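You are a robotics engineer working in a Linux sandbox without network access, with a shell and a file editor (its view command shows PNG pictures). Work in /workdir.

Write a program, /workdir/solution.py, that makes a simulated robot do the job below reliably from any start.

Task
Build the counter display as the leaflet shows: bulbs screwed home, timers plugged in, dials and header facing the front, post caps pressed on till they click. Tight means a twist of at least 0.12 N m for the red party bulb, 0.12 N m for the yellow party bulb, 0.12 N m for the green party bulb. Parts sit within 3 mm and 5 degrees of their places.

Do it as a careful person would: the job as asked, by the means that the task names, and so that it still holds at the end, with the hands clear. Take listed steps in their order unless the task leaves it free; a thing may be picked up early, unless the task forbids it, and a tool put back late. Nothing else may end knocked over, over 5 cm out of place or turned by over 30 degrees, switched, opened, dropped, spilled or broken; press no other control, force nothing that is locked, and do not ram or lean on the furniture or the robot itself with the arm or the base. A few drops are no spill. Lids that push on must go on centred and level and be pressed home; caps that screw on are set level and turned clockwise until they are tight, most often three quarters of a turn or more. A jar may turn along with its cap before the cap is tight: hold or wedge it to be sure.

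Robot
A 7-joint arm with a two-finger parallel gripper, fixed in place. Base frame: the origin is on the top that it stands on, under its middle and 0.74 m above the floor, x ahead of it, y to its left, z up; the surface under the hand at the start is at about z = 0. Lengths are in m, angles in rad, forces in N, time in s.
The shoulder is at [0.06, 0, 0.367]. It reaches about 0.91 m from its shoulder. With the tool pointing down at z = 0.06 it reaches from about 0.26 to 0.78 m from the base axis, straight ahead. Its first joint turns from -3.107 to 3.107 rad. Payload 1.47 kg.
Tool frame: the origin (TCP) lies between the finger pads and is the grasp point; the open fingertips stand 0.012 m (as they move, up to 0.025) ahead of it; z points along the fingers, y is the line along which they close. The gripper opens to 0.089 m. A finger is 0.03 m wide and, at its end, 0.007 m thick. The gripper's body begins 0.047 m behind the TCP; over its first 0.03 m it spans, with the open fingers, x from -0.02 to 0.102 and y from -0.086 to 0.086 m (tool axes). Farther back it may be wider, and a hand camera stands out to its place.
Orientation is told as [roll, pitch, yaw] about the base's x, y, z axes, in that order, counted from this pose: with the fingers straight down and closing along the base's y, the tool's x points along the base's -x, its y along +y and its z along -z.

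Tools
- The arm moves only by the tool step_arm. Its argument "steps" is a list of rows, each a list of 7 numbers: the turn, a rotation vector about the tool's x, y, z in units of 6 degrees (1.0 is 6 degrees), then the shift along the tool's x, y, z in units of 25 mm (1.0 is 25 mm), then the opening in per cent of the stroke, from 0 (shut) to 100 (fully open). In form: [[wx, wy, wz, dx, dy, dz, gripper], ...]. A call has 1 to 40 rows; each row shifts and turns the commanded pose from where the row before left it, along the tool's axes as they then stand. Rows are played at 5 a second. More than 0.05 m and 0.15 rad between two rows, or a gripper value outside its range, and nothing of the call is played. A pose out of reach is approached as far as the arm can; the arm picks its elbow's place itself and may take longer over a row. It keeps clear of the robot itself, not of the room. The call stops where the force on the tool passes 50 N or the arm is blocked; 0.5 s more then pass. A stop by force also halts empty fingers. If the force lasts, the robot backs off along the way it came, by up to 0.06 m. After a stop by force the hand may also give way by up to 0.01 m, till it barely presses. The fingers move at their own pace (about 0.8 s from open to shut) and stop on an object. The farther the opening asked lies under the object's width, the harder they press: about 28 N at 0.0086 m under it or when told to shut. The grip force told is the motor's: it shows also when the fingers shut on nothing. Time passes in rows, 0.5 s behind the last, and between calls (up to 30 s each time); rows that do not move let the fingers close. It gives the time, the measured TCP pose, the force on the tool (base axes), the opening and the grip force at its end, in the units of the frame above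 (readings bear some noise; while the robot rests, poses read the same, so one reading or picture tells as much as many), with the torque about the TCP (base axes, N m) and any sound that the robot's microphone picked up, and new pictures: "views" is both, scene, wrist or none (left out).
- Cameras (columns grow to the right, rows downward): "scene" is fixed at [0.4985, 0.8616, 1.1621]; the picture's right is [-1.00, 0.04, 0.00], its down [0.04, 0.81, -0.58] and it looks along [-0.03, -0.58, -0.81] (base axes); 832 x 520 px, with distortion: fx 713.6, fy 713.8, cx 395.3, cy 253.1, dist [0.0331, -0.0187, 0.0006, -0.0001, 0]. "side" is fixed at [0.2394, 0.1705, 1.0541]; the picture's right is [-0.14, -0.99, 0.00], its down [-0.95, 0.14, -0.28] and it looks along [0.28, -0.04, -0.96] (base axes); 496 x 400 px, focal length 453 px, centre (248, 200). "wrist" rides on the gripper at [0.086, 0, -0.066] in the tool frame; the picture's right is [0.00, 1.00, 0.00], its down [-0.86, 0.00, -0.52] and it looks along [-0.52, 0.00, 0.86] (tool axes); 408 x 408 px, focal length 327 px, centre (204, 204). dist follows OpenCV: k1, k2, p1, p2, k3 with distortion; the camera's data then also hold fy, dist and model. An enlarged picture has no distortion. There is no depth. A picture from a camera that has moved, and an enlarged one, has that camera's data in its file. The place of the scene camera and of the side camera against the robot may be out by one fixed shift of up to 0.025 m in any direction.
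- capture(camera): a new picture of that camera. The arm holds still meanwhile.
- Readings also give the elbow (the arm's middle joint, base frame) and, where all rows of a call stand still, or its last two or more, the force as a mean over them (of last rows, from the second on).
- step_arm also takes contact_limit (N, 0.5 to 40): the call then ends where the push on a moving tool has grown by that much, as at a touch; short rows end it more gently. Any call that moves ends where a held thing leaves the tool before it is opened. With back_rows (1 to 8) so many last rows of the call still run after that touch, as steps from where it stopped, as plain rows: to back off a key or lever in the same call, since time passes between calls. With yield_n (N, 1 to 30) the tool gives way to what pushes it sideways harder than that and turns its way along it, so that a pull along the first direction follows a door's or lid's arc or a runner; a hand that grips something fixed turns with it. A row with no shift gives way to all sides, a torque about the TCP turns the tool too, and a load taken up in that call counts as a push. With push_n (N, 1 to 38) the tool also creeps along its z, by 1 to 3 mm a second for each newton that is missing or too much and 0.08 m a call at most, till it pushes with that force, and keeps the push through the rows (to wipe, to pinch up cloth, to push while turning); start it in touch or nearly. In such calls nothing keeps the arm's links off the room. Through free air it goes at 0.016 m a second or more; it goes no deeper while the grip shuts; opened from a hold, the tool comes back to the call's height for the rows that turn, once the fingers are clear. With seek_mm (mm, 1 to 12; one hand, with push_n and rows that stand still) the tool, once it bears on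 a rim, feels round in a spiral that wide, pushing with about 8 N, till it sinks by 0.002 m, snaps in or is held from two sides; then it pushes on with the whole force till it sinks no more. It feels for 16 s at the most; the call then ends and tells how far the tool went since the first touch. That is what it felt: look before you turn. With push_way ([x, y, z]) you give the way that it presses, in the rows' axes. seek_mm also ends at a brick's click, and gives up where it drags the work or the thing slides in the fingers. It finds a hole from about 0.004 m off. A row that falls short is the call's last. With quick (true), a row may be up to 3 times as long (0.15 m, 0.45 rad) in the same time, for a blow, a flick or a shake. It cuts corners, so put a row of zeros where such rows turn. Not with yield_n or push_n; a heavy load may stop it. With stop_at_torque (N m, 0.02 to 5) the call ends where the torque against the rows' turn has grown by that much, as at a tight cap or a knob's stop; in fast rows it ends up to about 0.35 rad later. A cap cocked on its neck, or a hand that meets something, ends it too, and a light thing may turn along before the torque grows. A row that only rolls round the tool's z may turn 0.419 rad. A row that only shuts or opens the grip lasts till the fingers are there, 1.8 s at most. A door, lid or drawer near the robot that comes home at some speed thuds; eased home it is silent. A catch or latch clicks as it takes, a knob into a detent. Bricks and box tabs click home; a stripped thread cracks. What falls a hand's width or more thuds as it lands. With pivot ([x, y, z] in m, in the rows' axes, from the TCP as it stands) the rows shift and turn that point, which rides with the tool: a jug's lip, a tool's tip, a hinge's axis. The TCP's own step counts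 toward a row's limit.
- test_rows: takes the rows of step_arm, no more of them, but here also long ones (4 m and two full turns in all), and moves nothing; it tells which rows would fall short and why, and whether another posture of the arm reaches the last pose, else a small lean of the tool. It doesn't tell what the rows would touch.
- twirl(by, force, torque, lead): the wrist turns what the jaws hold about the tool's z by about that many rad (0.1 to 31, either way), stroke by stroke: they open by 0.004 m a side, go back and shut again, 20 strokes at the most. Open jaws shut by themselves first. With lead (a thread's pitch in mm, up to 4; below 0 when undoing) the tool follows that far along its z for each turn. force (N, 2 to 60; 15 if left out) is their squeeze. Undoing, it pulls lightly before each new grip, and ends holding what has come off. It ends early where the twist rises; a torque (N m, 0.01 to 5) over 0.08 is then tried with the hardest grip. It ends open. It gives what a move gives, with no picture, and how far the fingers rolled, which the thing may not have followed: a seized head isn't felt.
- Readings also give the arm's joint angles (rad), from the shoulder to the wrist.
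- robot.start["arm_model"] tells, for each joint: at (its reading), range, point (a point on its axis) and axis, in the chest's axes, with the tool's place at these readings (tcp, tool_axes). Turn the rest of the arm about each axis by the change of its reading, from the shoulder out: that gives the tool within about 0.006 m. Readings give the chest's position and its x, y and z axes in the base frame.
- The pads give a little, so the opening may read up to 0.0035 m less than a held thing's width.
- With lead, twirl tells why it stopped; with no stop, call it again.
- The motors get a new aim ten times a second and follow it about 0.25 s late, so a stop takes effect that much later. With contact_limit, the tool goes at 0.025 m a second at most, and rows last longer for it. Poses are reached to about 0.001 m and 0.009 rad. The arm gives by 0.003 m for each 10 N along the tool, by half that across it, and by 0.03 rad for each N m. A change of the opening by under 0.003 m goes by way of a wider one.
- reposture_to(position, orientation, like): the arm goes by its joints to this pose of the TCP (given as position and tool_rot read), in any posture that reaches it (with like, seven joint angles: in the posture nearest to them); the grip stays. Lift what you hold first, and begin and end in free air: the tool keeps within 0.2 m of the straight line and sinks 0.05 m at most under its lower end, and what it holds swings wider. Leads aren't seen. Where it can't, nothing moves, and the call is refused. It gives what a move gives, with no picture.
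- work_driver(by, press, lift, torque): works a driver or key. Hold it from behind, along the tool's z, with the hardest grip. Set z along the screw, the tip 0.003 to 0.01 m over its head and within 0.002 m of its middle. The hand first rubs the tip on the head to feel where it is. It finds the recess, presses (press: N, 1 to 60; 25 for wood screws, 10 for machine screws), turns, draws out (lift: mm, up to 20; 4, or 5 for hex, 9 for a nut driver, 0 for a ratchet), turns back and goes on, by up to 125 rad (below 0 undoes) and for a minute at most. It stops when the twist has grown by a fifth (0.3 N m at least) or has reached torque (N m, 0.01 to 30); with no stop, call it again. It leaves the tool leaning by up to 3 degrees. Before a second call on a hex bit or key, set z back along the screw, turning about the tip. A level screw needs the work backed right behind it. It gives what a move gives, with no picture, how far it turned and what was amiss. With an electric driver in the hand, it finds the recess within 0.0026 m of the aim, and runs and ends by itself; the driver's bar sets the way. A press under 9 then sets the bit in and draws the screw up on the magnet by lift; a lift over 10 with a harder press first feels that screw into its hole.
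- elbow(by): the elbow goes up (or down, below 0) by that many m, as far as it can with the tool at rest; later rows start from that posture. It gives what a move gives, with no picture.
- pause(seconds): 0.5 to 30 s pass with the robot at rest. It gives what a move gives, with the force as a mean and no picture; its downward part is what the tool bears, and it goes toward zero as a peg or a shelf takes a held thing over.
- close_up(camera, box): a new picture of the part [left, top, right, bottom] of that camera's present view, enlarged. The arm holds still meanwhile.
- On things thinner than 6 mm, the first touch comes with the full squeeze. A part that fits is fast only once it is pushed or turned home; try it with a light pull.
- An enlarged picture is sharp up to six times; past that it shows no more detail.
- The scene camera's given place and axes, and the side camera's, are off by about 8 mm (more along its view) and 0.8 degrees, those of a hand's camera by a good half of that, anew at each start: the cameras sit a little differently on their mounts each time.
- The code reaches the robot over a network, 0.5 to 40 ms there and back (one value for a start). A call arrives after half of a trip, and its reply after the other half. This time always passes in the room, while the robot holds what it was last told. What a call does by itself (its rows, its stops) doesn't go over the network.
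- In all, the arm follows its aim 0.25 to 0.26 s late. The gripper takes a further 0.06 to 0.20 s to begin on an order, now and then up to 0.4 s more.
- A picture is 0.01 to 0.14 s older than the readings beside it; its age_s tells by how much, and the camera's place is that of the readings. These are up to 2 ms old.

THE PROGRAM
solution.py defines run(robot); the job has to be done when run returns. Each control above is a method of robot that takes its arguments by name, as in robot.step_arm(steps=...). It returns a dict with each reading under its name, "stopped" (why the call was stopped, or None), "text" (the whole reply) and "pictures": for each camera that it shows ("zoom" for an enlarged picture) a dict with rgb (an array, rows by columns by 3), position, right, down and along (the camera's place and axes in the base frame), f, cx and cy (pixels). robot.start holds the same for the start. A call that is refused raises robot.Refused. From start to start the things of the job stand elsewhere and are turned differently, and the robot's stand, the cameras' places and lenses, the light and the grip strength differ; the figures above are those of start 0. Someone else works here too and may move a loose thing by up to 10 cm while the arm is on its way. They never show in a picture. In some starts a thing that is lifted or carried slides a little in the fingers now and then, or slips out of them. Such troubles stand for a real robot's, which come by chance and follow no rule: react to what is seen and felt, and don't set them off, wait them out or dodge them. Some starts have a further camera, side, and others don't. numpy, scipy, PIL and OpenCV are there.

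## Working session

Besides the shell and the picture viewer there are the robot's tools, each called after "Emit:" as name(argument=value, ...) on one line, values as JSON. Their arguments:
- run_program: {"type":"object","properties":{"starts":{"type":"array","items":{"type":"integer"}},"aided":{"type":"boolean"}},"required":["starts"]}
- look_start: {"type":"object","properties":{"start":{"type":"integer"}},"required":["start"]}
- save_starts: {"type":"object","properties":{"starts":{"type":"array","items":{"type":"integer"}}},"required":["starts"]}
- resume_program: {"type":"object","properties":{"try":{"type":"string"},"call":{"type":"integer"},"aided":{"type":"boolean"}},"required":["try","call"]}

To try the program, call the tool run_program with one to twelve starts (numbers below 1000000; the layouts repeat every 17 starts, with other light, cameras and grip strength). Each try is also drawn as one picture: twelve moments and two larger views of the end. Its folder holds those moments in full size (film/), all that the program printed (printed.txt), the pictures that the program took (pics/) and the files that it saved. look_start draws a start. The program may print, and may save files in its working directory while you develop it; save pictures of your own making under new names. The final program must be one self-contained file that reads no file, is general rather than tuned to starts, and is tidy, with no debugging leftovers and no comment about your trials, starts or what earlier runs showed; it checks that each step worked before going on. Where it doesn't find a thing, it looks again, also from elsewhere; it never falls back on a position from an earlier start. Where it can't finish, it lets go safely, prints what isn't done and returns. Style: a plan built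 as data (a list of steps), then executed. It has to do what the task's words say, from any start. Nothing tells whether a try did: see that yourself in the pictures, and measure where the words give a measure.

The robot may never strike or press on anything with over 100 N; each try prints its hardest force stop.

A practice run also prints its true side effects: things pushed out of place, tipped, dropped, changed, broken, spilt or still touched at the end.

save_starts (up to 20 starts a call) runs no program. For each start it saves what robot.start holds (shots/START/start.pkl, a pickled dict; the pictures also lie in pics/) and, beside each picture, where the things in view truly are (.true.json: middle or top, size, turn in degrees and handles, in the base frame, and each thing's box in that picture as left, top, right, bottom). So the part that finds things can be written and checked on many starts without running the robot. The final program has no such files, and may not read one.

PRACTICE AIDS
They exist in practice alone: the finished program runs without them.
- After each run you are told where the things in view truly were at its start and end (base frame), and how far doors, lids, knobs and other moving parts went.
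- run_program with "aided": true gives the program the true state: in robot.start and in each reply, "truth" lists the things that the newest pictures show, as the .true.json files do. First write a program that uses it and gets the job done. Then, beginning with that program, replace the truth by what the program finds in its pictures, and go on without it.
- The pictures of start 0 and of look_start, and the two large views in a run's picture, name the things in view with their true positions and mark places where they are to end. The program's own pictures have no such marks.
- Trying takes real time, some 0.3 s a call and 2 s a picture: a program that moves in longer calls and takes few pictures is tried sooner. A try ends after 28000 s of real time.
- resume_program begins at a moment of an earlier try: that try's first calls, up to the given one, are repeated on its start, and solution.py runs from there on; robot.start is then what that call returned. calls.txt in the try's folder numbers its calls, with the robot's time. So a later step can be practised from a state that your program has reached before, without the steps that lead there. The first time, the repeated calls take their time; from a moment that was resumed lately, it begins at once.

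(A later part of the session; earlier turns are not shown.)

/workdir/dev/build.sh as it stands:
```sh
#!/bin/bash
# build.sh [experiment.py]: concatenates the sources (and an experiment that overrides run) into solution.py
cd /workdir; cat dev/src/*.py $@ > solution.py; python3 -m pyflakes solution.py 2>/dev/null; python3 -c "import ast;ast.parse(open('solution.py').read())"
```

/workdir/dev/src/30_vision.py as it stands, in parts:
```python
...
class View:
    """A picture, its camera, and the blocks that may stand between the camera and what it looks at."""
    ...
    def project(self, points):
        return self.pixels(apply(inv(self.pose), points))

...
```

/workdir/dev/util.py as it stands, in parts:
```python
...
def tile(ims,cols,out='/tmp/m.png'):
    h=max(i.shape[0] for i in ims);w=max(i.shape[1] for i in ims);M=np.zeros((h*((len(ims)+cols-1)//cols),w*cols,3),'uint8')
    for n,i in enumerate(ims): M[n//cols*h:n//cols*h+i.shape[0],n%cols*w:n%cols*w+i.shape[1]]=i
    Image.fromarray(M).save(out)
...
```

```bash
cd /workdir/dev && sed -n 38,56p ../runs/046_start172/calls.txt | tr '\n' ';'; sed -n 160,176p ../runs/046_start184/calls.txt | tr '\n' ';'; sed -n '/choose 38/,/choose 99/p' ../runs/046_start172/printed.txt | grep -v "timer\|green" | cut -c1-170; python3 -c "
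from util import *
F=sorted(glob.glob('/workdir/runs/046_start172/pics/*_wrist.png'));print([f[-13:-10] for f in F][10:24])
tile([np.array(Image.open(f).convert('RGB')) for f in F[13:21]],4)"
```

```text
38 76.4 s test_rows;39 77.6 s step_arm;40 80.3 s reposture_to;41 81.3 s step_arm;42 81.3 s capture;43 84.3 s step_arm;44 85.4 s step_arm;45 87.5 s step_arm;46 88.9 s step_arm;47 90.6 s step_arm;48 91.5 s step_arm;49 91.5 s capture;50 91.8 s close_up;51 93.6 s step_arm;52 95.8 s step_arm;53 97.3 s step_arm;54 98.6 s step_arm;55 100.1 s test_rows;56 100.2 s test_rows;160 292.7 s step_arm;161 298.7 s step_arm;162 299.6 s step_arm;163 299.6 s capture;164 301.1 s close_up;165 302.9 s step_arm;166 305.2 s step_arm;167 306.5 s step_arm;168 307.5 s step_arm;169 308.8 s step_arm;170 310.1 s step_arm;171 313.2 s step_arm;172 317.3 s step_arm;173 318.7 s step_arm;174 320.3 s step_arm;175 322.3 s reposture_to;176 324.3 s reposture_to; choose 38  lean 0 seat 73 roll 0 w 14 stopover [-167.  113.   15.] tilt 73
 spot 42 red party bulb True err [-0.7 -0.2  0.2] yaw - tilt 73.0/73 sup 0.79 n 66
  ~stopped 46 step_arm stopped in row 3: the force on the tool passed its limit at 50 N (the readings are from after the stop); the commanded pose is now the measured one
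screw in the red bulb: the arm was stopped on its way: stopped in row 3: the force on the tool passed its limit at 50 N (the readings are from after the stop); the comman
 hold 49 foot shift [-9.1  0.1  7. ] turn [ -0.  -11.1  -0. ] err [ 0.  -5.6 -0.1] yaw - tilt 62.2/72 sup 0.62 n 30
  touch 52 foot [284.9 166.5  16.5] goal [285.  166.9   4.7] F [-0.1 -0.2  0.9] M [-1. -6. -3.] 
  ~moved 53 step_arm t=97 red party bulb [307. 142.  29.] -> [304. 144.  26.] yaw -48.0 -50.0 tilt 73 tcp [288. 163.  50.]
screw in the red bulb: it lies badly in the hand
 choose 56  lean 0 seat 73 roll 0 w 14 stopover [-94. 160.  15.] tilt 73
 spot 59 red party bulb False err [ 3.1 -7.6  0.1] yaw - tilt 73.0/73 sup 0.32 n 26
 spot 59 red party bulb False err [ 3.1 -7.6  0.1] yaw - tilt 73.0/73 sup 0.32 n 26
 study 59 - 64 red party bulb True at [320. 130.  35.] views 2 err [-1.1 -0.4  0.2] yaw - tilt 73.0/73 sup 0.88 n 166 cpu 4
 find 59 red party bulb True err [-1.1 -0.4  0.2] yaw - tilt 73.0/73 cpu 4.2
 choose 66  lean 18 seat 55 roll 0 w 14 stopover [-167.  113.   15.] tilt 73
 spot 69 red party bulb True err [-1.4 -0.6  0.1] yaw - tilt 73.0/73 sup 0.79 n 61
 spot 75 red party bulb True err [ 0.4 -0.   0.2] yaw - tilt 73.0/73 sup 0.96 n 94
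screw in the red bulb: the hand met something on its way to the part
 choose 77  lean 0 seat 73 roll 0 w 14 stopover [-13. 207.  15.] tilt 73
 spot 80 red party bulb True err [-1.2  0.1  0. ] yaw - tilt 73.0/73 sup 0.86 n 79
 spot 85 red party bulb True err [-1.2 -0.2  0.2] yaw - tilt 73.0/73 sup 0.88 n 83
screw in the red bulb: the hand met something on its way to the part
 choose 87  lean 18 seat 55 roll 0 w 14 stopover [ 60. 106.  15.] tilt 73
 spot 91 red party bulb True err [-1.2 -0.2  0.3] yaw - tilt 73.0/73 sup 0.95 n 54
 spot 97 red party bulb True err [-0.9  0.9  0.2] yaw - tilt 73.0/73 sup 0.93 n 81
screw in the red bulb: the hand met something on its way to the part
 choose 99  lean 0 seat 73 roll 0 w 14 stopover [-67. 207.  15.] tilt 73
['026', '030', '034', '040', '043', '045', '052', '061', '073', '076', '079', '085', '092', '098']
```

View /tmp/m.png

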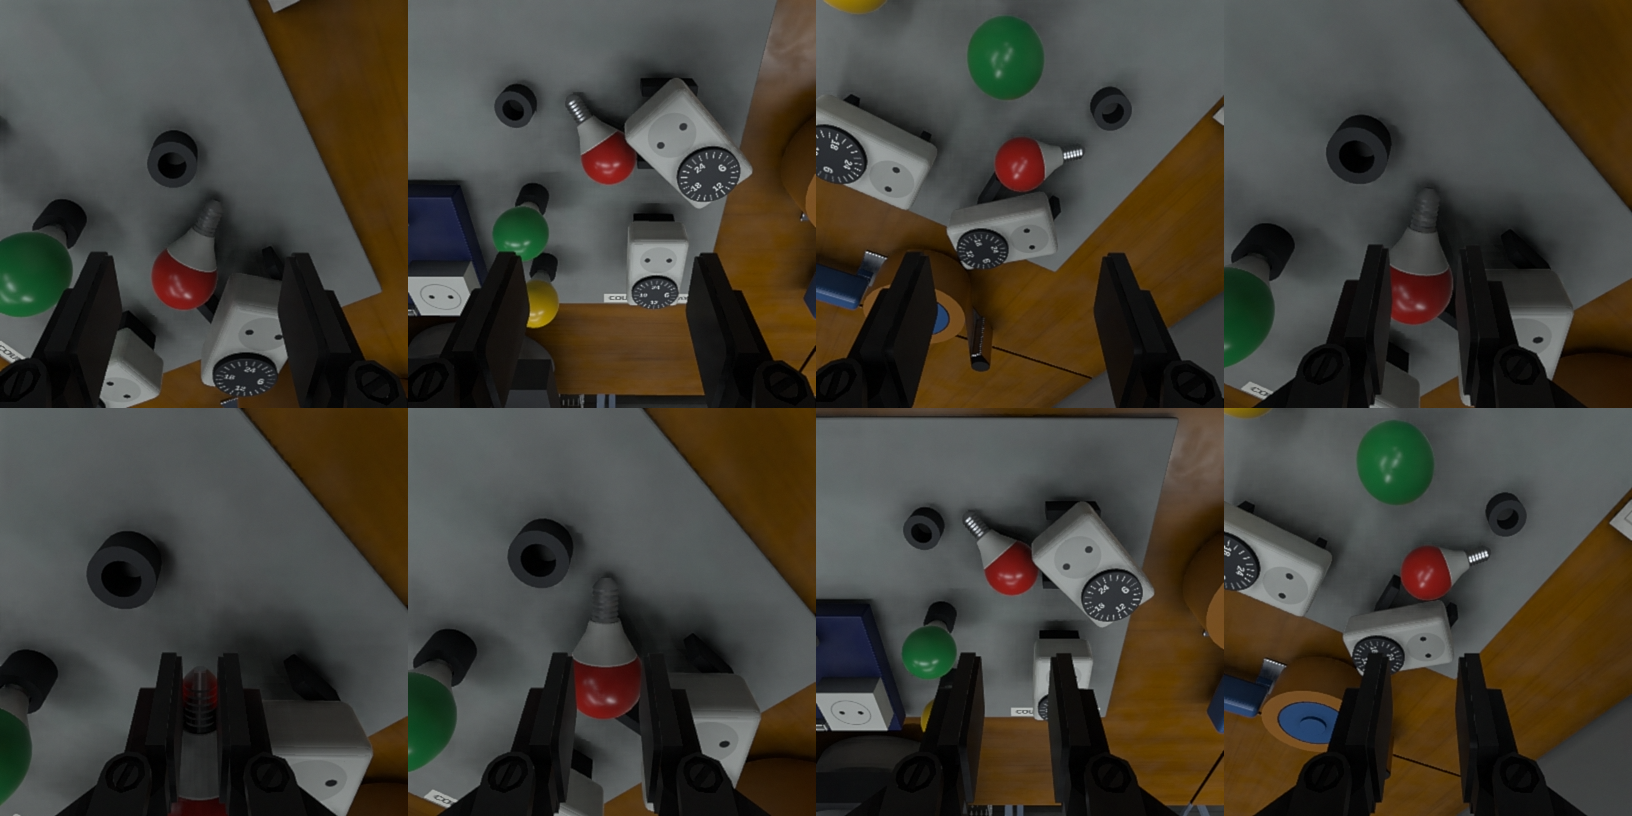

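```bash
cd /workdir/dev && cat > exp_see.py <<'E'
def run(robot):
    from PIL import Image
    s=robot.start;print(s['text'][:900])
    for c in ('scene','side','wrist'):
        try: r=robot.capture(camera=c)
        except Exception: continue
        p=r['pictures'][c];Image.fromarray(p['rgb']).save(c+'_x.png')
        if c!='wrist':
            v=View(p);x,y=v.project(np.array(r['position'])+(0,0,.05));w,h=v.size/5
            x=np.clip(x,w,v.size[0]-w);y=np.clip(y,h,v.size[1]-h)
            Image.fromarray(robot.close_up(camera=c,box=[int(x-w),int(y-h),int(x+w),int(y+h)])['pictures']['zoom']['rgb']).save(c+'_z.png')
E
cd .. && bash dev/build.sh dev/exp_see.py
```

```text
(no output)
```

Emit:
resume_program(try="046_start172", call=46)

```text
start 172: the program crashed; ended at 89 s after 1 calls; force stops 1, the hardest at 50 N; side effects: display board is still touched; disp bulb0 is still touched; picture: runs/047_start172/film.png
truly, at the start (base frame, m): grooved post middle [0.286, 0.445, 0.098], turned -90.0 degrees; grooved post middle [0.386, 0.445, 0.098], turned -90.0 degrees; header board middle [0.346, 0.515, 0.074], turned 0.0 degrees; red price ticket middle [0.371, 0.365, 0.027], turned -90.0 degrees; yellow price ticket middle [0.441, 0.365, 0.027], turned -90.0 degrees; green price ticket middle [0.301, 0.365, 0.027], turned -90.0 degrees; post cap middle [0.211, 0.43, 0.018], turned -90.0 degrees; post cap middle [0.206, 0.375, 0.018], turned 6.0 degrees; red party bulb middle [0.425, -0.144, 0.048], turned -33.0 degrees; yellow party bulb middle [0.236, -0.125, 0.048], turned -90.0 degrees; green party bulb middle [0.326, -0.125, 0.048], turned -90.0 degrees; dial timer middle [0.271, -0.24, 0.04], turned -90.0 degrees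; dial timer middle [0.395, -0.255, 0.04], turned -45.0 degrees; display leaflet middle [0.596, 0.12, 0.133], turned -90.0 degrees; display kit board middle [0.326, 0.12, 0.019], turned -90.0 degrees; blue tape gun middle [0.332, -0.416, 0.029], turned 2.0 degrees
truly, at the end (base frame, m): grooved post middle [0.286, 0.445, 0.098], turned -90.0 degrees; grooved post middle [0.386, 0.445, 0.098], turned -90.0 degrees; header board middle [0.346, 0.515, 0.074], turned 0.0 degrees; red price ticket middle [0.371, 0.365, 0.027], turned -90.0 degrees; yellow price ticket middle [0.441, 0.365, 0.027], turned -90.0 degrees; green price ticket middle [0.301, 0.365, 0.027], turned -90.0 degrees; post cap middle [0.211, 0.43, 0.018], turned -90.0 degrees; post cap middle [0.206, 0.375, 0.018], turned 6.0 degrees; red party bulb middle [0.376, -0.159, 0.04], turned -51.0 degrees; yellow party bulb middle [0.236, -0.125, 0.048], turned -90.0 degrees; green party bulb middle [0.326, -0.125, 0.048], turned -90.0 degrees; dial timer middle [0.271, -0.24, 0.04], turned -90.0 degrees; dial timer middle [0.396, -0.256, 0.04], turned -47.0 degrees; display kit board middle [0.326, 0.12, 0.019], turned -90.0 degrees; blue tape gun middle [0.332, -0.416, 0.029], turned 2.0 degrees; display plinth middle [0.256, 0.12, 0.04], turned -90.0 degrees
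time: 88.9
position: [0.3988, -0.1369, 0.0542]
tool_rot: [-0.002, 0.001, -2.379]
force: [-0.1, 1.0, -1.2]
ft_torque: [0.02, -0.01, 0.02]
finger_gap: 0.0135
grasp_force: 27.9
joint angles: [-0.393, 0.354, 0.007, 2.604, 0.0, 0.185, -1.148]
elbow: [0.1961, -0.0553, 0.6223]
joints allow a turn about the tool's z of: [5.061, -2.793]
chest position: [0.0002, -0.0002, 0.3668]
chest axes: [[1.0, 0.0, 0.0], [0.0, 1.0, 0.0], [0.0, 0.0, 1.0]]
stops so far: 1, the hardest at 50 N
stopped in row 3: the force on the tool passed its limit at 50 N (the readings are from after the stop); the commanded pose is now the measured one
Traceback (most recent call last):
  File "solution.py", line 2440, in run
    v=View(p);x,y=v.project(np.array(r['position'])+(0,0,.05));w,h=v.size/5
                                     ~^^^^^^^^^^^^
KeyError: 'position'
```

Emit:
resume_program(try="046_start184", call=171)

```text
start 184: the program crashed; ended at 313 s after 1 calls; force stops 0; side effects: display leaflet is still touched; picture: runs/048_start184/film.png
truly, at the start (base frame, m): grooved post middle [0.286, 0.345, 0.098], turned -90.0 degrees; grooved post middle [0.386, 0.345, 0.098], turned -90.0 degrees; header board middle [0.346, 0.415, 0.074], turned 0.0 degrees; red price ticket middle [0.371, 0.265, 0.027], turned -90.0 degrees; yellow price ticket middle [0.441, 0.265, 0.027], turned -90.0 degrees; green price ticket middle [0.301, 0.265, 0.027], turned -90.0 degrees; post cap middle [0.231, 0.336, 0.018], turned -117.0 degrees; post cap middle [0.211, 0.26, 0.018], turned -90.0 degrees; red party bulb middle [0.432, -0.241, 0.048], turned 42.0 degrees; yellow party bulb middle [0.236, -0.225, 0.048], turned -90.0 degrees; green party bulb middle [0.312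, -0.244, 0.048], turned 47.0 degrees; dial timer middle [0.271, -0.34, 0.04], turned -90.0 degrees; dial timer middle [0.401, -0.34, 0.04], turned -90.0 degrees; display leaflet middle [0.596, 0.02, 0.133], turned -90.0 degrees; display kit board middle [0.326, 0.02, 0.019], turned -90.0 degrees; display plinth middle [0.256, 0.02, 0.04], turned -90.0 degrees
truly, at the end (base frame, m): grooved post middle [0.286, 0.345, 0.098], turned -90.0 degrees; grooved post middle [0.386, 0.345, 0.098], turned -90.0 degrees; header board middle [0.346, 0.415, 0.074], turned 0.0 degrees; red price ticket middle [0.371, 0.265, 0.027], turned -90.0 degrees; yellow price ticket middle [0.441, 0.265, 0.027], turned -90.0 degrees; green price ticket middle [0.301, 0.265, 0.027], turned -90.0 degrees; post cap middle [0.231, 0.336, 0.018], turned -117.0 degrees; post cap middle [0.211, 0.26, 0.018], turned -90.0 degrees; red party bulb middle [0.261, 0.092, 0.083], turned 50.0 degrees; yellow party bulb middle [0.261, 0.02, 0.083], turned -23.0 degrees; green party bulb middle [0.262, -0.052, 0.091], turned -46.0 degrees; dial timer middle [0.271, -0.341, 0.04], turned -87.0 degrees; dial timer middle [0.401, -0.34, 0.04], turned -90.0 degrees; display kit board middle [0.326, 0.02, 0.019], turned -90.0 degrees; display plinth middle [0.256, 0.02, 0.04], turned -90.0 degrees; display leaflet middle [0.602, 0.022, 0.133], turned -89.0 degrees
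time: 313.2
position: [0.348, -0.0355, 0.1877]
tool_rot: [0.68, -0.77, 2.457]
force: [-0.8, 0.0, -0.5]
ft_torque: [0.02, 0.02, 0.01]
finger_gap: 0.0566
grasp_force: 0.1
joint angles: [0.543, 1.182, -0.899, 1.585, -2.773, -1.653, 3.005]
elbow: [0.3263, 0.1126, 0.4457]
joints allow a turn about the tool's z of: [0.0, -6.283]
chest position: [-0.0, 0.0001, 0.3669]
chest axes: [[1.0, 0.0, 0.0], [0.0, 1.0, 0.0], [0.0, 0.0, 1.0]]
Traceback (most recent call last):
  File "solution.py", line 2440, in run
    v=View(p);x,y=v.project(np.array(r['position'])+(0,0,.05));w,h=v.size/5
                                     ~^^^^^^^^^^^^
KeyError: 'position'
```

```bash
cd /workdir; ls; ls dev dev/src; wc -l dev/src/*; cat dev/build.sh; cat dev/src/00_head.py dev/src/10_kin.py dev/src/20_arm.py
```

```text
dev
pics
runs
shots
solution.py
start0
dev:
aid.py
bak
brief.py
build.sh
dump.py
e1.py
e10.py
e2.py
e20.py
e3.py
e4.py
e5.py
e6.py
e7.py
e8.py
e9.py
ed.py
exp_b.py
exp_drop.py
exp_edge.py
exp_face.py
exp_hand.py
exp_hdr.py
exp_look.py
exp_neck.py
exp_see.py
exp_slot.py
kin0.py
lib0.py
mont.py
plan_map.py
plan_roll.py
plan_test.py
plan_test2.py
plan_test3.py
shapefit.py
show.py
spots.py
src
src_v1
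src_v3a
t_bias.py
t_bulb.py
t_cam.py
t_cap.py
t_clutter.py
t_diag.py
t_groove.py
t_hand.py
t_list.py
t_pic.py
t_prof.py
t_prof2.py
t_reg.py
t_show.py
t_show2.py
t_sieve.py
t_study.py
t_tmp.py
t_true.py
t_way.py
t_way2.py
t_way3.py
t_why.py
util.py
vis0.py
zoom.py

dev/src:
00_head.py
10_kin.py
20_arm.py
30_vision.py
40_kit.py
50_parts.py
60_cell.py
70_eyes.py
80_build.py
90_main.py
    95 dev/src/00_head.py
   171 dev/src/10_kin.py
   120 dev/src/20_arm.py
   281 dev/src/30_vision.py
   109 dev/src/40_kit.py
   404 dev/src/50_parts.py
   205 dev/src/60_cell.py
   491 dev/src/70_eyes.py
   504 dev/src/80_build.py
    51 dev/src/90_main.py
  2431 total
#!/bin/bash
# build.sh [experiment.py]: concatenates the sources (and an experiment that overrides run) into solution.py
cd /workdir; cat dev/src/*.py $@ > solution.py; python3 -m pyflakes solution.py 2>/dev/null; python3 -c "import ast;ast.parse(open('solution.py').read())"
"""Builds the counter display: bulbs, timers, tickets, posts, header and caps.

The kit frame has its origin on the table under the plinth's middle, x to the right as seen from the front,
y to the back and z up.  Poses are 4 x 4 matrices; lengths are in m, angles in rad, forces in N.
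"""
import contextlib
import itertools
from dataclasses import dataclass, replace

import cv2
import numpy as np
from numpy.linalg import inv, norm
from scipy.ndimage import gaussian_filter1d
from scipy.spatial.transform import Rotation

DEG = np.pi / 180
QUARTERS = np.arange(4) * 90 * DEG
X, Y, Z = np.eye(3)


class Trouble(Exception):
    """A step did not work out; it may be tried again."""


class Lost(Trouble):
    """The part has left the fingers."""


# ---------------------------------------------------------------- poses

def pose(shift=(0, 0, 0), turn=(0, 0, 0)):
    T = np.eye(4)
    T[:3, :3] = Rotation.from_rotvec(turn).as_matrix()
    T[:3, 3] = shift
    return T


def spin(axis, angle):
    return pose(turn=np.multiply(axis, angle))


def turn_of(T):
    return Rotation.from_matrix(T[..., :3, :3]).as_rotvec()


def apply(T, points):
    return np.asarray(points) @ T[:3, :3].T + T[:3, 3]


def unit(v):
    return v / np.maximum(norm(v, axis=-1, keepdims=True), 1e-12)


def raised(T, height):
    return pose(height * Z) @ T


def between(A, B, share):
    T = A @ pose(turn=share * turn_of(inv(A) @ B))
    T[:3, 3] = A[:3, 3] + share * (B[:3, 3] - A[:3, 3])
    return T


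def apart(A, B):
    """Distance and angle between two poses."""
    return norm(A[:3, 3] - B[:3, 3]), norm(turn_of(inv(A) @ B))


def is_near(A, B, distance, angle):
    return np.less(apart(A, B), (distance, angle)).all()


def tilt_of(T):
    return np.arccos(np.clip(T[..., 2, 2], -1, 1))


def azimuth(v):
    return np.arctan2(v[1], v[0])


def wrap(angle):
    return (angle + np.pi) % (2 * np.pi) - np.pi


DOWN = spin(Y, np.pi)


def hand_pose(at, side, lean=0.0):
    """Fingers down at a point, the camera towards the azimuth `side`.

    A positive lean turns the hand about its closing line so that the camera rises.
    """
    return pose(at, (side + np.pi) * Z) @ DOWN @ spin(Y, lean)


# ---------------------------------------------------------------- the robot's body and what it must keep clear of

STROKE = 0.089
CAMERA_IN_TOOL = pose((0.0863, 0, -0.0668)) @ spin(Y, -31.12 * DEG) @ spin(Z, np.pi / 2)


def tip_reach(gap):
    """How far the fingertips stand ahead of the tool's origin at this opening."""
    return np.sqrt(0.055 ** 2 - (gap / 2 - 0.009) ** 2) - 0.030


def grid(xs, ys, zs, radius):
    return [(*centre, radius) for centre in itertools.product(xs, ys, zs)]


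def finger_balls(gap):
    """The pads, the ribs on their backs, the two pivots and the knuckle of either finger."""
    tip, half = tip_reach(gap), gap / 2
    knuckle = np.arcsin((half - 0.009) / 0.055) + 27 * DEG
    parts = (((-0.012, -0.004, 0.004, 0.012), half + 0.004, tip - np.arange(0.004, 0.04, 0.007), 0.004),
             ((-0.003, 0.003), half + 0.0105, tip - np.arange(0.012, 0.04, 0.007), 0.0035),
             ((-0.007, 0.007), half + 0.011, [tip - 0.046], 0.009),
             ((-0.004, 0.004), half + 0.025, [tip - 0.061], 0.011),
             ((-0.002, 0.002), 0.035 + 0.048 * np.sin(knuckle), [0.048 * np.cos(knuckle) - 0.091], 0.009),
             ((0,), 0.035 + 0.03 * np.sin(knuckle + 0.1), [0.03 * np.cos(knuckle + 0.1) - 0.091], 0.011))
    return np.array([ball for xs, out, zs, radius in parts for ball in grid(xs, (-out, out), zs, radius)])


PALM_BALLS = np.array(
    grid((-0.016, 0.0225), np.linspace(-0.044, 0.044, 9), (-0.052,), 0.006)
    + grid((0.004,), (-0.03, -0.01, 0.01, 0.03), (-0.074,), 0.027)
    + grid((0.002,), (-0.025, 0, 0.025), (-0.095, -0.122), 0.033)
    + grid((-0.040,), (-0.008, 0.008), (-0.085, -0.105), 0.019)
    + [(0.093, 0, -0.079, 0.022), (0.072, 0, -0.102, 0.010), (0.056, 0, -0.114, 0.010), (0, -0.05, -0.15, 0.014),
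       (0, 0, -0.160, 0.045), (0, 0, -0.200, 0.047), (0, 0, -0.247, 0.055)])


def hand_balls(gap):
    """The hand as balls (x, y, z, radius) in the tool frame."""
    return np.vstack([finger_balls(gap), PALM_BALLS])


def finger_blocks(gap):
    """The fingers as they hide things from the hand camera."""
    tip = tip_reach(gap)
    return [block((0, side * (gap / 2 + out), tip - back), half) for side in (-1, 1) for out, back, half in (
        (0.004, 0.020, (0.0165, 0.0045, 0.021)), (0.012, 0.040, (0.012, 0.009, 0.017)),
        (0.030, 0.070, (0.018, 0.026, 0.020)))]


def block(centre, half, rounding=0.0):
    """A box with rounded edges; `half` does not include the rounding."""
    return pose(centre), np.array(half, float), rounding


def moved(T, blocks):
    return [(T @ B, half, rounding) for B, half, rounding in blocks]


def top_of(blocks):
    return max(B[2, 3] + np.abs(B[2, :3]) @ half + rounding for B, half, rounding in blocks)


def distances(points, B, half, rounding):
    """How far points are outside a block."""
    x, y, z = np.moveaxis(np.abs((points - B[:3, 3]) @ B[:3, :3]) - half, -1, 0)
    outside = np.sqrt(np.maximum(x, 0) ** 2 + np.maximum(y, 0) ** 2 + np.maximum(z, 0) ** 2)
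    return outside + np.minimum(np.maximum(np.maximum(x, y), z), 0) - rounding


def clearance(centres, radii, blocks):
    """The least gap to the blocks for each of n sets of balls (n, k, 3)."""
    least = np.ones(len(centres))
    if len(centres):
        middles = centres.mean(0)
        spans = norm(centres - middles, axis=2).max(0) + radii
        bounds = [(distances(middles, *piece) - spans, piece) for piece in blocks]
        for bound, piece in sorted(bounds, key=lambda pair: pair[0].min()):
            near = bound < least.max()
            if near.any():
                least = np.minimum(least, (distances(centres[:, near], *piece) - radii[near]).min(1))
    return least


def carried(poses, balls):
    return balls[:, :3] @ poses[:, :3, :3].transpose(0, 2, 1) + poses[:, None, :3, 3]


TABLE = block((0, 0, -0.1), (2, 2, 0.1))
STAND = [block((0, 0.047, 0.085), (0.14, 0.173, 0.015)), block((-0.11, 0.175, 0.7), (0, 0, 0.6), 0.04),
         block((0.06, 0, 0.23), (0, 0, 0.13), 0.06), block((0, 0, 0), (0, 0, 0), 0.11)]


class Chain:
    """Kinematics of the arm, for many postures at a time."""

    def __init__(self, start):
        model, chest = start['arm_model'], np.array(start['chest position'])
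        self.at = np.array(model['at'])
        self.low, self.high = np.array(model['range']).T
        self.points = np.array(model['point']) + chest
        self.axes = unit(np.array(model['axis']))
        self.tool = np.eye(4)
        self.tool[:3, :3] = Rotation.from_matrix(np.array(model['tool_axes']).T).as_matrix()
        self.tool[:3, 3] = np.array(model['tcp']) + chest
        self.shoulder = self.points[1]

    def forward(self, q):
        """Tool poses, and a point on each joint's axis with its direction."""
        T = np.tile(np.eye(4), (len(q), 1, 1))
        points, axes = np.zeros((2, len(q), 7, 3))
        for i, (point, axis) in enumerate(zip(self.points, self.axes)):
            points[:, i] = T[:, :3, :3] @ point + T[:, :3, 3]
            axes[:, i] = T[:, :3, :3] @ axis
            K, angle = np.cross(np.eye(3), axis), (q[:, i] - self.at[i])[:, None, None]
            T[:, :3, :3] = T[:, :3, :3] @ (np.eye(3) + np.sin(angle) * K + (1 - np.cos(angle)) * (K @ K))
            T[:, :3, 3] = points[:, i] - T[:, :3, :3] @ point
        return T @ self.tool, points, axes

    def solve(self, goals, q=None):
        """Postures for the goal poses with the elbow up, or else near the given ones; and which were reached.

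        The elbow may be folded a little past its end: in a straight move the arm makes up for that by swinging it out.
        """
        fresh = q is None
        if fresh:
            q = np.tile((0, 0, 0, 2.0, 0, 1.1, 0), (len(goals), 1))
            wrists = goals[:, :3, 3] - 0.27 * goals[:, :3, 2] - self.shoulder
            q[:, 0] = np.arctan2(wrists[:, 1], wrists[:, 0])
            across = self.forward(q)[0][:, :3, :3].transpose(0, 2, 1) @ goals[:, :3, 0, None]
            q[:, 6] = np.arctan2(across[:, 1, 0], across[:, 0, 0])
        q = np.array(q, float)
        for step in range(30):
            easing = fresh and step < 15
            T, points, axes = self.forward(q)
            turn = Rotation.from_matrix(goals[:, :3, :3] @ T[:, :3, :3].transpose(0, 2, 1)).as_rotvec()
            error = np.hstack([goals[:, :3, 3] - T[:, :3, 3], 0.3 * turn])
            reached = norm(error, axis=1) < 1e-4
            if reached.all() and not easing:
                break
            J = np.concatenate([np.cross(axes, T[:, None, :3, 3] - points), 0.3 * axes], axis=2).transpose(0, 2, 1)
            wish = -easing * q * (0, 0, 0.3, 0, 0.1, 0, 0)
            rest = np.linalg.solve(J @ J.transpose(0, 2, 1) + 1e-4 * np.eye(6), error[..., None] - J @ wish[..., None])
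            change = wish + (J.transpose(0, 2, 1) @ rest)[..., 0]
            q += change / np.maximum(np.abs(change).max(1, keepdims=True) / 0.4, 1)
            q[:, :6] = np.clip(q[:, :6], self.low[:6], self.high[:6] + (0, 0, 0, 0.06, 0, 0))
            if fresh:
                q[:, 4] = np.clip(q[:, 4], -1.5, 1.5)
            if easing:
                q[:, 6] = wrap(q[:, 6])
        return q, reached & (np.abs(q[:, 6]) < self.high[6])

    def body(self, q, balls):
        """Centres and radii of the balls that stand for the forearm and for what the tool carries."""
        T, points, axes = self.forward(q)
        forearm = points[:, 5, None] - axes[:, 4, None] * np.arange(0, 0.31, 0.06)[:, None]
        centres = np.concatenate([forearm, points[:, 3, None], carried(T, balls)], axis=1)
        return centres, np.r_[np.full(7, 0.06), balls[:, 3]]

    def awkwardness(self, q):
        """Grows near the joints' ends, with the elbow or forearm turned out and with the arm or the wrist straight."""
        wrist = self.forward(q)[1][:, 5]
        span = norm(self.points[3] - self.shoulder) + norm(self.points[5] - self.points[3])
        stretch = np.maximum(norm(wrist - self.shoulder, axis=1) - span + 0.03, 0) / 0.03
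        folded = np.maximum(q[:, 3] - self.high[3] + 0.2, 0) / 0.2
        rolled = np.maximum(np.abs(q[:, 6]) - 0.8 * self.high[6], 0) / (0.2 * self.high[6])
        straight = np.maximum(0.25 - np.abs(q[:, 5]), 0) / 0.25
        twisted = 0.2 * q[:, 2] ** 2 + 0.1 * q[:, 4] ** 2
        return 2 * stretch ** 2 + folded ** 2 + 2 * rolled ** 2 + straight ** 2 + twisted


# ---------------------------------------------------------------- moving the arm

NO_LOAD = np.zeros((0, 4))


class Arm:
    """Drives the robot and keeps its latest readings."""

    def __init__(self, robot):
        self.robot = robot
        self.chain = Chain(robot.start)
        self.opening = STROKE
        self.load = NO_LOAD
        self.width = 0.0
        self.clicked = False
        self.camera, self.sightings = CAMERA_IN_TOOL, 0
        self.note(robot.start)

    def note(self, reply):
        turn = Rotation.from_euler('xyz', reply['tool_rot']).as_rotvec()
        self.tool = self.reading = pose(reply['position'], turn) @ DOWN
        self.q = np.array(reply['joint angles'])
        self.gap = reply['finger_gap']
        self.force = np.array(reply.get('mean force', reply['force']))
        self.torque = np.array(reply['ft_torque'])
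        self.stopped = reply['stopped']
        self.clicked |= any(sound in str(reply.get('heard')) for sound in ('snap', 'click'))
        if self.width and (self.gap < 0.55 * self.width or 'left the tool' in str(self.stopped)):
            raise Lost('the part has left the fingers')

    def balls(self):
        return np.vstack([hand_balls(max(self.gap, self.opening)), self.load])

    def rows(self, goals, pace=0.04, turn=0.13):
        """Rows that lead from the present pose through the goals, with at most `pace` and `turn` a row."""
        rows, here = [], self.tool
        for goal in goals:
            distance, angle = apart(here, goal)
            count, start = max(1, int(np.ceil(max(distance / pace, angle / turn)))), here
            for i in range(count):
                there = between(start, goal, (i + 1) / count)
                step, here = inv(here) @ there, there
                rows.append([*(turn_of(step) / (6 * DEG)).tolist(), *(step[:3, 3] / 0.025).tolist(), self.per_cent()])
        return rows

    def per_cent(self):
        return float(np.clip(100 * self.opening / STROKE, 0, 100))

    def still(self, count=1):
        return [[0, 0, 0, 0, 0, 0, self.per_cent()]] * count

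    def roll(self, angle, pace):
        """Rows that turn the hand about its own axis."""
        count = int(np.ceil(abs(angle) / pace))
        return [[0, 0, angle / count / (6 * DEG), 0, 0, 0, self.per_cent()]] * count

    def play(self, rows, **options):
        """Plays rows; True if they ran to their end."""
        for first in range(0, len(rows), 40):
            self.note(self.robot.step_arm(steps=rows[first:first + 40], **options))
            if self.stopped:
                return False
        return True

    def move(self, *goals, pace=0.04, turn=0.13, **options):
        return self.play(self.rows(goals, pace, turn), **options)

    def glide(self, *goals, pace=0.03):
        """A move through free air."""
        start = self.tool
        if not self.move(*goals, pace=pace):
            self.recoil(start)

    def recoil(self, start):
        """Gives up a move that was stopped, and goes a little way back towards its start."""
        reason = self.stopped
        self.move(between(self.tool, start, 0.03 / max(apart(self.tool, start)[0], 0.03)), pace=0.01, contact_limit=15)
        raise Trouble(f'the arm was stopped on its way: {reason}')

    def can_reach(self, goal):
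        text = self.robot.test_rows(steps=self.rows([goal], 4, 4))['text']
        return 'every row is in reach' in text or 'another posture of the arm reaches' in text

    def set_opening(self, opening):
        self.opening, self.width = opening, 0.0
        self.play(self.still())

    def picture(self, box=None):
        """A picture of the hand camera.

        The camera's place on the hand is averaged over all pictures; with it, each gives the tool's pose more exactly
        than the readings do.
        """
        if box is not None:
            return self.robot.close_up(camera='wrist', box=box)['pictures']['zoom']
        picture = self.robot.capture(camera='wrist')['pictures']['wrist']
        self.sightings += 1
        self.camera = between(self.camera, inv(self.reading) @ camera_pose(picture), 1 / self.sightings)
        self.tool = camera_pose(picture) @ inv(self.camera)
        return picture

    def reposture(self, q):
        """Goes to a posture by the joints; False if the robot refuses to."""
        start, goal = self.tool, self.chain.forward(q[None])[0][0]
        orientation = Rotation.from_matrix((goal @ DOWN)[:3, :3]).as_euler('xyz')
        try:
            self.note(self.robot.reposture_to(position=goal[:3, 3].tolist(), orientation=orientation.tolist(),
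                                              like=q.tolist()))
        except self.robot.Refused:
            return False
        if self.stopped:
            self.recoil(start)
        return True


def camera_pose(picture):
    axes = np.array([picture['right'], picture['down'], picture['along']]).T
    return pose(picture['position'], Rotation.from_matrix(axes).as_rotvec())
```

```bash
cd /workdir; cat dev/src/60_cell.py
```

```text
# ---------------------------------------------------------------- finding postures and ways between them

@dataclass
class Exit:
    """Straight moves that lead from a pose into the open, and the posture there."""
    path: list
    q: np.ndarray
    length: float


class Cell:
    """The arm among the things around it."""

    def __init__(self, arm):
        self.arm, self.chain = arm, arm.chain
        self.kit = self.board = None
        self.parts = []
        self.held = self.hold = None
        self.misses = []

    def carry(self, part, hold):
        """Notes which part is in the hand, if any, and its pose in the tool frame."""
        self.held, self.hold = part, hold
        self.arm.load = NO_LOAD if part is None else np.c_[apply(hold, part.kind.balls[:, :3]), part.kind.balls[:, 3]]

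    def part_blocks(self, without=None, doubtful=False):
        return [piece for part in self.parts if (part.seen or doubtful) and part is not without
                for piece in moved(part.pose, part.kind.blocks)]

    def blocks(self, without=None):
        """All that the arm must keep clear of, but for one part; that is the held one unless another is named."""
        found = STAND + [TABLE]
        if self.kit is not None:
            found += moved(self.kit, PLINTH) + moved(self.board, BOARD + BACKDROP)
        return found + self.part_blocks(without or self.held, doubtful=True)

    def props(self, part, level):
        """What rises above a level, but for the part itself."""
        return [piece for piece in self.blocks(part) if top_of([piece]) > level + 0.002]

    def level(self, point):
        """The height of the surface under a point."""
        for B, half, _ in moved(self.kit, TERRACES) + moved(self.board, BOARD[:1]):
            if (np.abs(apply(inv(B), point)) < half)[:2].all():
                return B[2, 3] + half[2]
        return 0.0

    def is_near_board(self, point):
        x, y, _ = apply(inv(self.board), point)
        return abs(x) < 0.5 and -0.35 < y < 0.28

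    def free_spots(self, part, count=3):
        """Poses, with all headings, at those few places on the board that have the most room round them."""
        spots = np.array(grid(np.arange(-0.36, 0.37, 0.02), np.arange(-0.04, 0.19, 0.02), [0.02], 0))
        spots = apply(self.board, spots[:, :3])
        gaps = np.min([distances(spots, *piece) for piece in self.props(part, BOARD_TOP)], axis=0)
        found = []
        for _ in range(count):
            found.append(spots[gaps.argmax()] * (1, 1, 0) + BOARD_TOP * Z)
            gaps[norm(spots - found[-1], axis=1) < 0.1] = -1
        return np.array([pose(spot) @ turn for spot in found for turn in turns(12)])

    def free_racks(self, part):
        """Poses in which the part can be stood up on the board."""
        return np.array([T for T in (self.board @ rack for rack in part.kind.racks)
                         if all(other is part or norm(other.place - T[:3, 3]) > 0.045 for other in self.parts)])

    def move_kit(self, kit):
        """Notes the plinth's new pose; what is fitted to it goes along."""
        for part in self.parts:
            if part.fitted:
                part.pose = kit @ inv(self.kit) @ part.pose
        self.kit = kit

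    def rate(self, paths, balls, blocks, margin=0.0):
        """What each short path of tool poses (n, m, 4, 4) costs; infinite if it is out of reach or not free.

        It costs more near poses in which the hand has fared badly.
        """
        costs, gaps = np.full(len(paths), np.inf), np.ones(len(paths))
        free = np.flatnonzero(tilt_of(paths[:, 0] @ DOWN) < 65 * DEG)
        for i in range(paths.shape[1]):
            gaps[free] = np.minimum(gaps[free], room(paths[free, i], balls, blocks))
            free = free[gaps[free] > margin]
        if len(free):
            q, reached, cost = None, True, 0
            for i in range(paths.shape[1]):
                q, there = self.chain.solve(paths[free, i], q)
                reached &= there & (clearance(*self.chain.body(q, NO_LOAD), blocks) > 0.01)
                cost = np.maximum(cost, self.chain.awkwardness(q))
            cost += 0.03 * np.abs(q - self.arm.q).sum(1) + 2 * ramp(gaps[free], margin + 0.008, margin) ** 2
            for miss, weight in self.misses:
                cost += weight * ramp((norm(paths[free, :, :3] - miss[:3], axis=2) @ (0.1, 0, 0.1, 1)).min(1), 0.12, 0)
            costs[free] = np.where(reached, cost, np.inf)
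        return costs

    def open_to(self, opening):
        """Sets the opening of the empty hand, first drawing it back if the fingers would meet something."""
        arm = self.arm
        if abs(opening - arm.opening) > 0.001:
            balls = np.vstack([finger_balls(gap) for gap in np.linspace(arm.gap, opening, 5)])
            for _ in range(3):
                if room(arm.tool[None], balls, self.blocks())[0] < 0.005:
                    arm.glide(arm.tool @ pose(-0.025 * Z))
            arm.set_opening(opening)

    def exits(self, T, q, balls, blocks):
        """Ways up from a pose, and from there in or out, that end in a posture fit to sweep the joints from."""
        outward = unit((T[:3, 3] - self.chain.shoulder) * (1, 1, 0))
        least = min(room(T[None], balls, blocks)[0] - 0.002, 0.008)
        found = []
        for first in (Z, -T[:3, 2]):
            for up, out in itertools.product((0, 0.05, 0.1, 0.17, 0.25), (0, 0.06, -0.06, 0.14, -0.14, -0.28)):
                above = pose(up * first) @ T
                path = [above] * bool(up) + [pose(out * outward) @ above] * bool(out)
                gaps = room(along([T] + path), balls, blocks)
                if gaps.min() > least and gaps[-1] > 0.03:
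                    found.append(Exit(path, q, up + abs(out)))
        if not found:
            return []
        corners = np.array([(way.path or [T])[0] for way in found])
        stops, turned = self.chain.solve(corners, np.tile(q, (len(found), 1)))
        stops, reached = self.chain.solve(np.array([(way.path or [T])[-1] for way in found]), stops)
        easy = turned & reached & (stops[:, 3] < self.chain.high[3] - 0.06)
        return [Exit(way.path, stop, way.length) for way, stop, ok in zip(found, stops, easy) if ok]

    def is_free(self, a, b, balls, blocks):
        """Whether a sweep of the joints keeps its distance, which at its ends may be less."""
        centres, radii = self.chain.body(sweep(a, b), balls)
        gaps = clearance(centres, radii, blocks)
        ends = [gaps[end] + 0.15 * norm(centres - centres[end], axis=2).max(1) for end in (0, -1)]
        return min(gaps[0], gaps[-1]) > 0.004 and (gaps >= np.minimum(np.minimum(*ends) - 0.002, 0.025)).all()

    def legs(self, a, b):
        """Splits a sweep of the joints until the tool keeps near the straight line in each piece."""
        places = self.chain.forward(sweep(a, b))[0][:, :3, 3]
        stray = norm(places - np.linspace(places[0], places[-1], len(places)), axis=1).max()
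        if stray < 0.16 and places[:, 2].min() > min(places[0, 2], places[-1, 2]) - 0.03:
            return [b]
        return self.legs(a, (a + b) / 2) + self.legs((a + b) / 2, b)

    def swing(self, q):
        """Sweeps the joints to a posture.  A part is carried the same way, but slowly and in straight moves."""
        arm = self.arm
        if self.held or not all(arm.reposture(leg) for leg in self.legs(arm.q, q)):
            poses = self.chain.forward(sweep(arm.q, q))[0]
            arm.glide(*poses[:0:-3][::-1])
            if not is_near(arm.tool, poses[-1], 0.01, 0.05) and not arm.reposture(q):
                raise Trouble('the arm does not get there')

    def travel(self, goal):
        """Brings the tool to a pose, and notes it if that fails."""
        try:
            self.steer(goal)
        except Trouble as trouble:
            self.misses += [(goal, 3)] * (not isinstance(trouble, Lost))
            raise

    def steer(self, goal):
        """The way to a pose leads straight into the open, on by a sweep of the joints, and straight in again."""
        arm, balls, blocks = self.arm, self.arm.balls(), self.blocks()
        if is_near(arm.tool, goal, 0.12, 0.3):
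            gaps = room(np.array([between(arm.tool, goal, share) for share in np.linspace(0, 1, 12)]), balls, blocks)
            if gaps.min() > min(gaps[0], gaps[-1], 0.012) - 0.002:
                return arm.glide(goal)
        q, reached = self.chain.solve(goal[None])
        entries = self.exits(goal, q[0], balls, blocks) if reached[0] else []
        for attempt in range(3 * bool(entries)):
            pairs = sorted(itertools.product(self.exits(arm.tool, arm.q, balls, blocks), entries),
                           key=lambda pair: sum(way.length + 0.1 * bool(way.path) for way in pair))
            out, entry = next(((out, entry) for out, entry in pairs[:40] + pairs[40::len(pairs) // 100 + 1]
                               if self.is_free(out.q, entry.q, balls, blocks)), (None, None))
            if out is None:
                if attempt:
                    break
                arm.move(raised(arm.tool @ pose(-0.04 * Z), 0.02), pace=0.005, contact_limit=8)
                continue
            if out.path:
                arm.glide(*out.path)
                if not self.is_free(arm.q, entry.q, balls, blocks):
                    continue
            self.swing(entry.q)
            if entry.path:
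                arm.glide(*entry.path[-2::-1], goal)
            return
        raise Trouble('there is no free way')


def room(poses, balls, blocks):
    return clearance(carried(poses, balls), balls[:, 3], blocks)


def along(corners):
    """Poses at short intervals on straight moves that keep the tool's orientation."""
    places = [np.linspace(a[:3, 3], b[:3, 3], int(apart(a, b)[0] / 0.012) + 2) for a, b in zip(corners, corners[1:])]
    places = np.vstack([corners[0][:3, 3]] + places)
    poses = np.tile(corners[0], (len(places), 1, 1))
    poses[:, :3, 3] = places
    return poses


def sweep(a, b):
    return np.linspace(a, b, int(np.abs(b - a).max() / 0.04) + 6)
```

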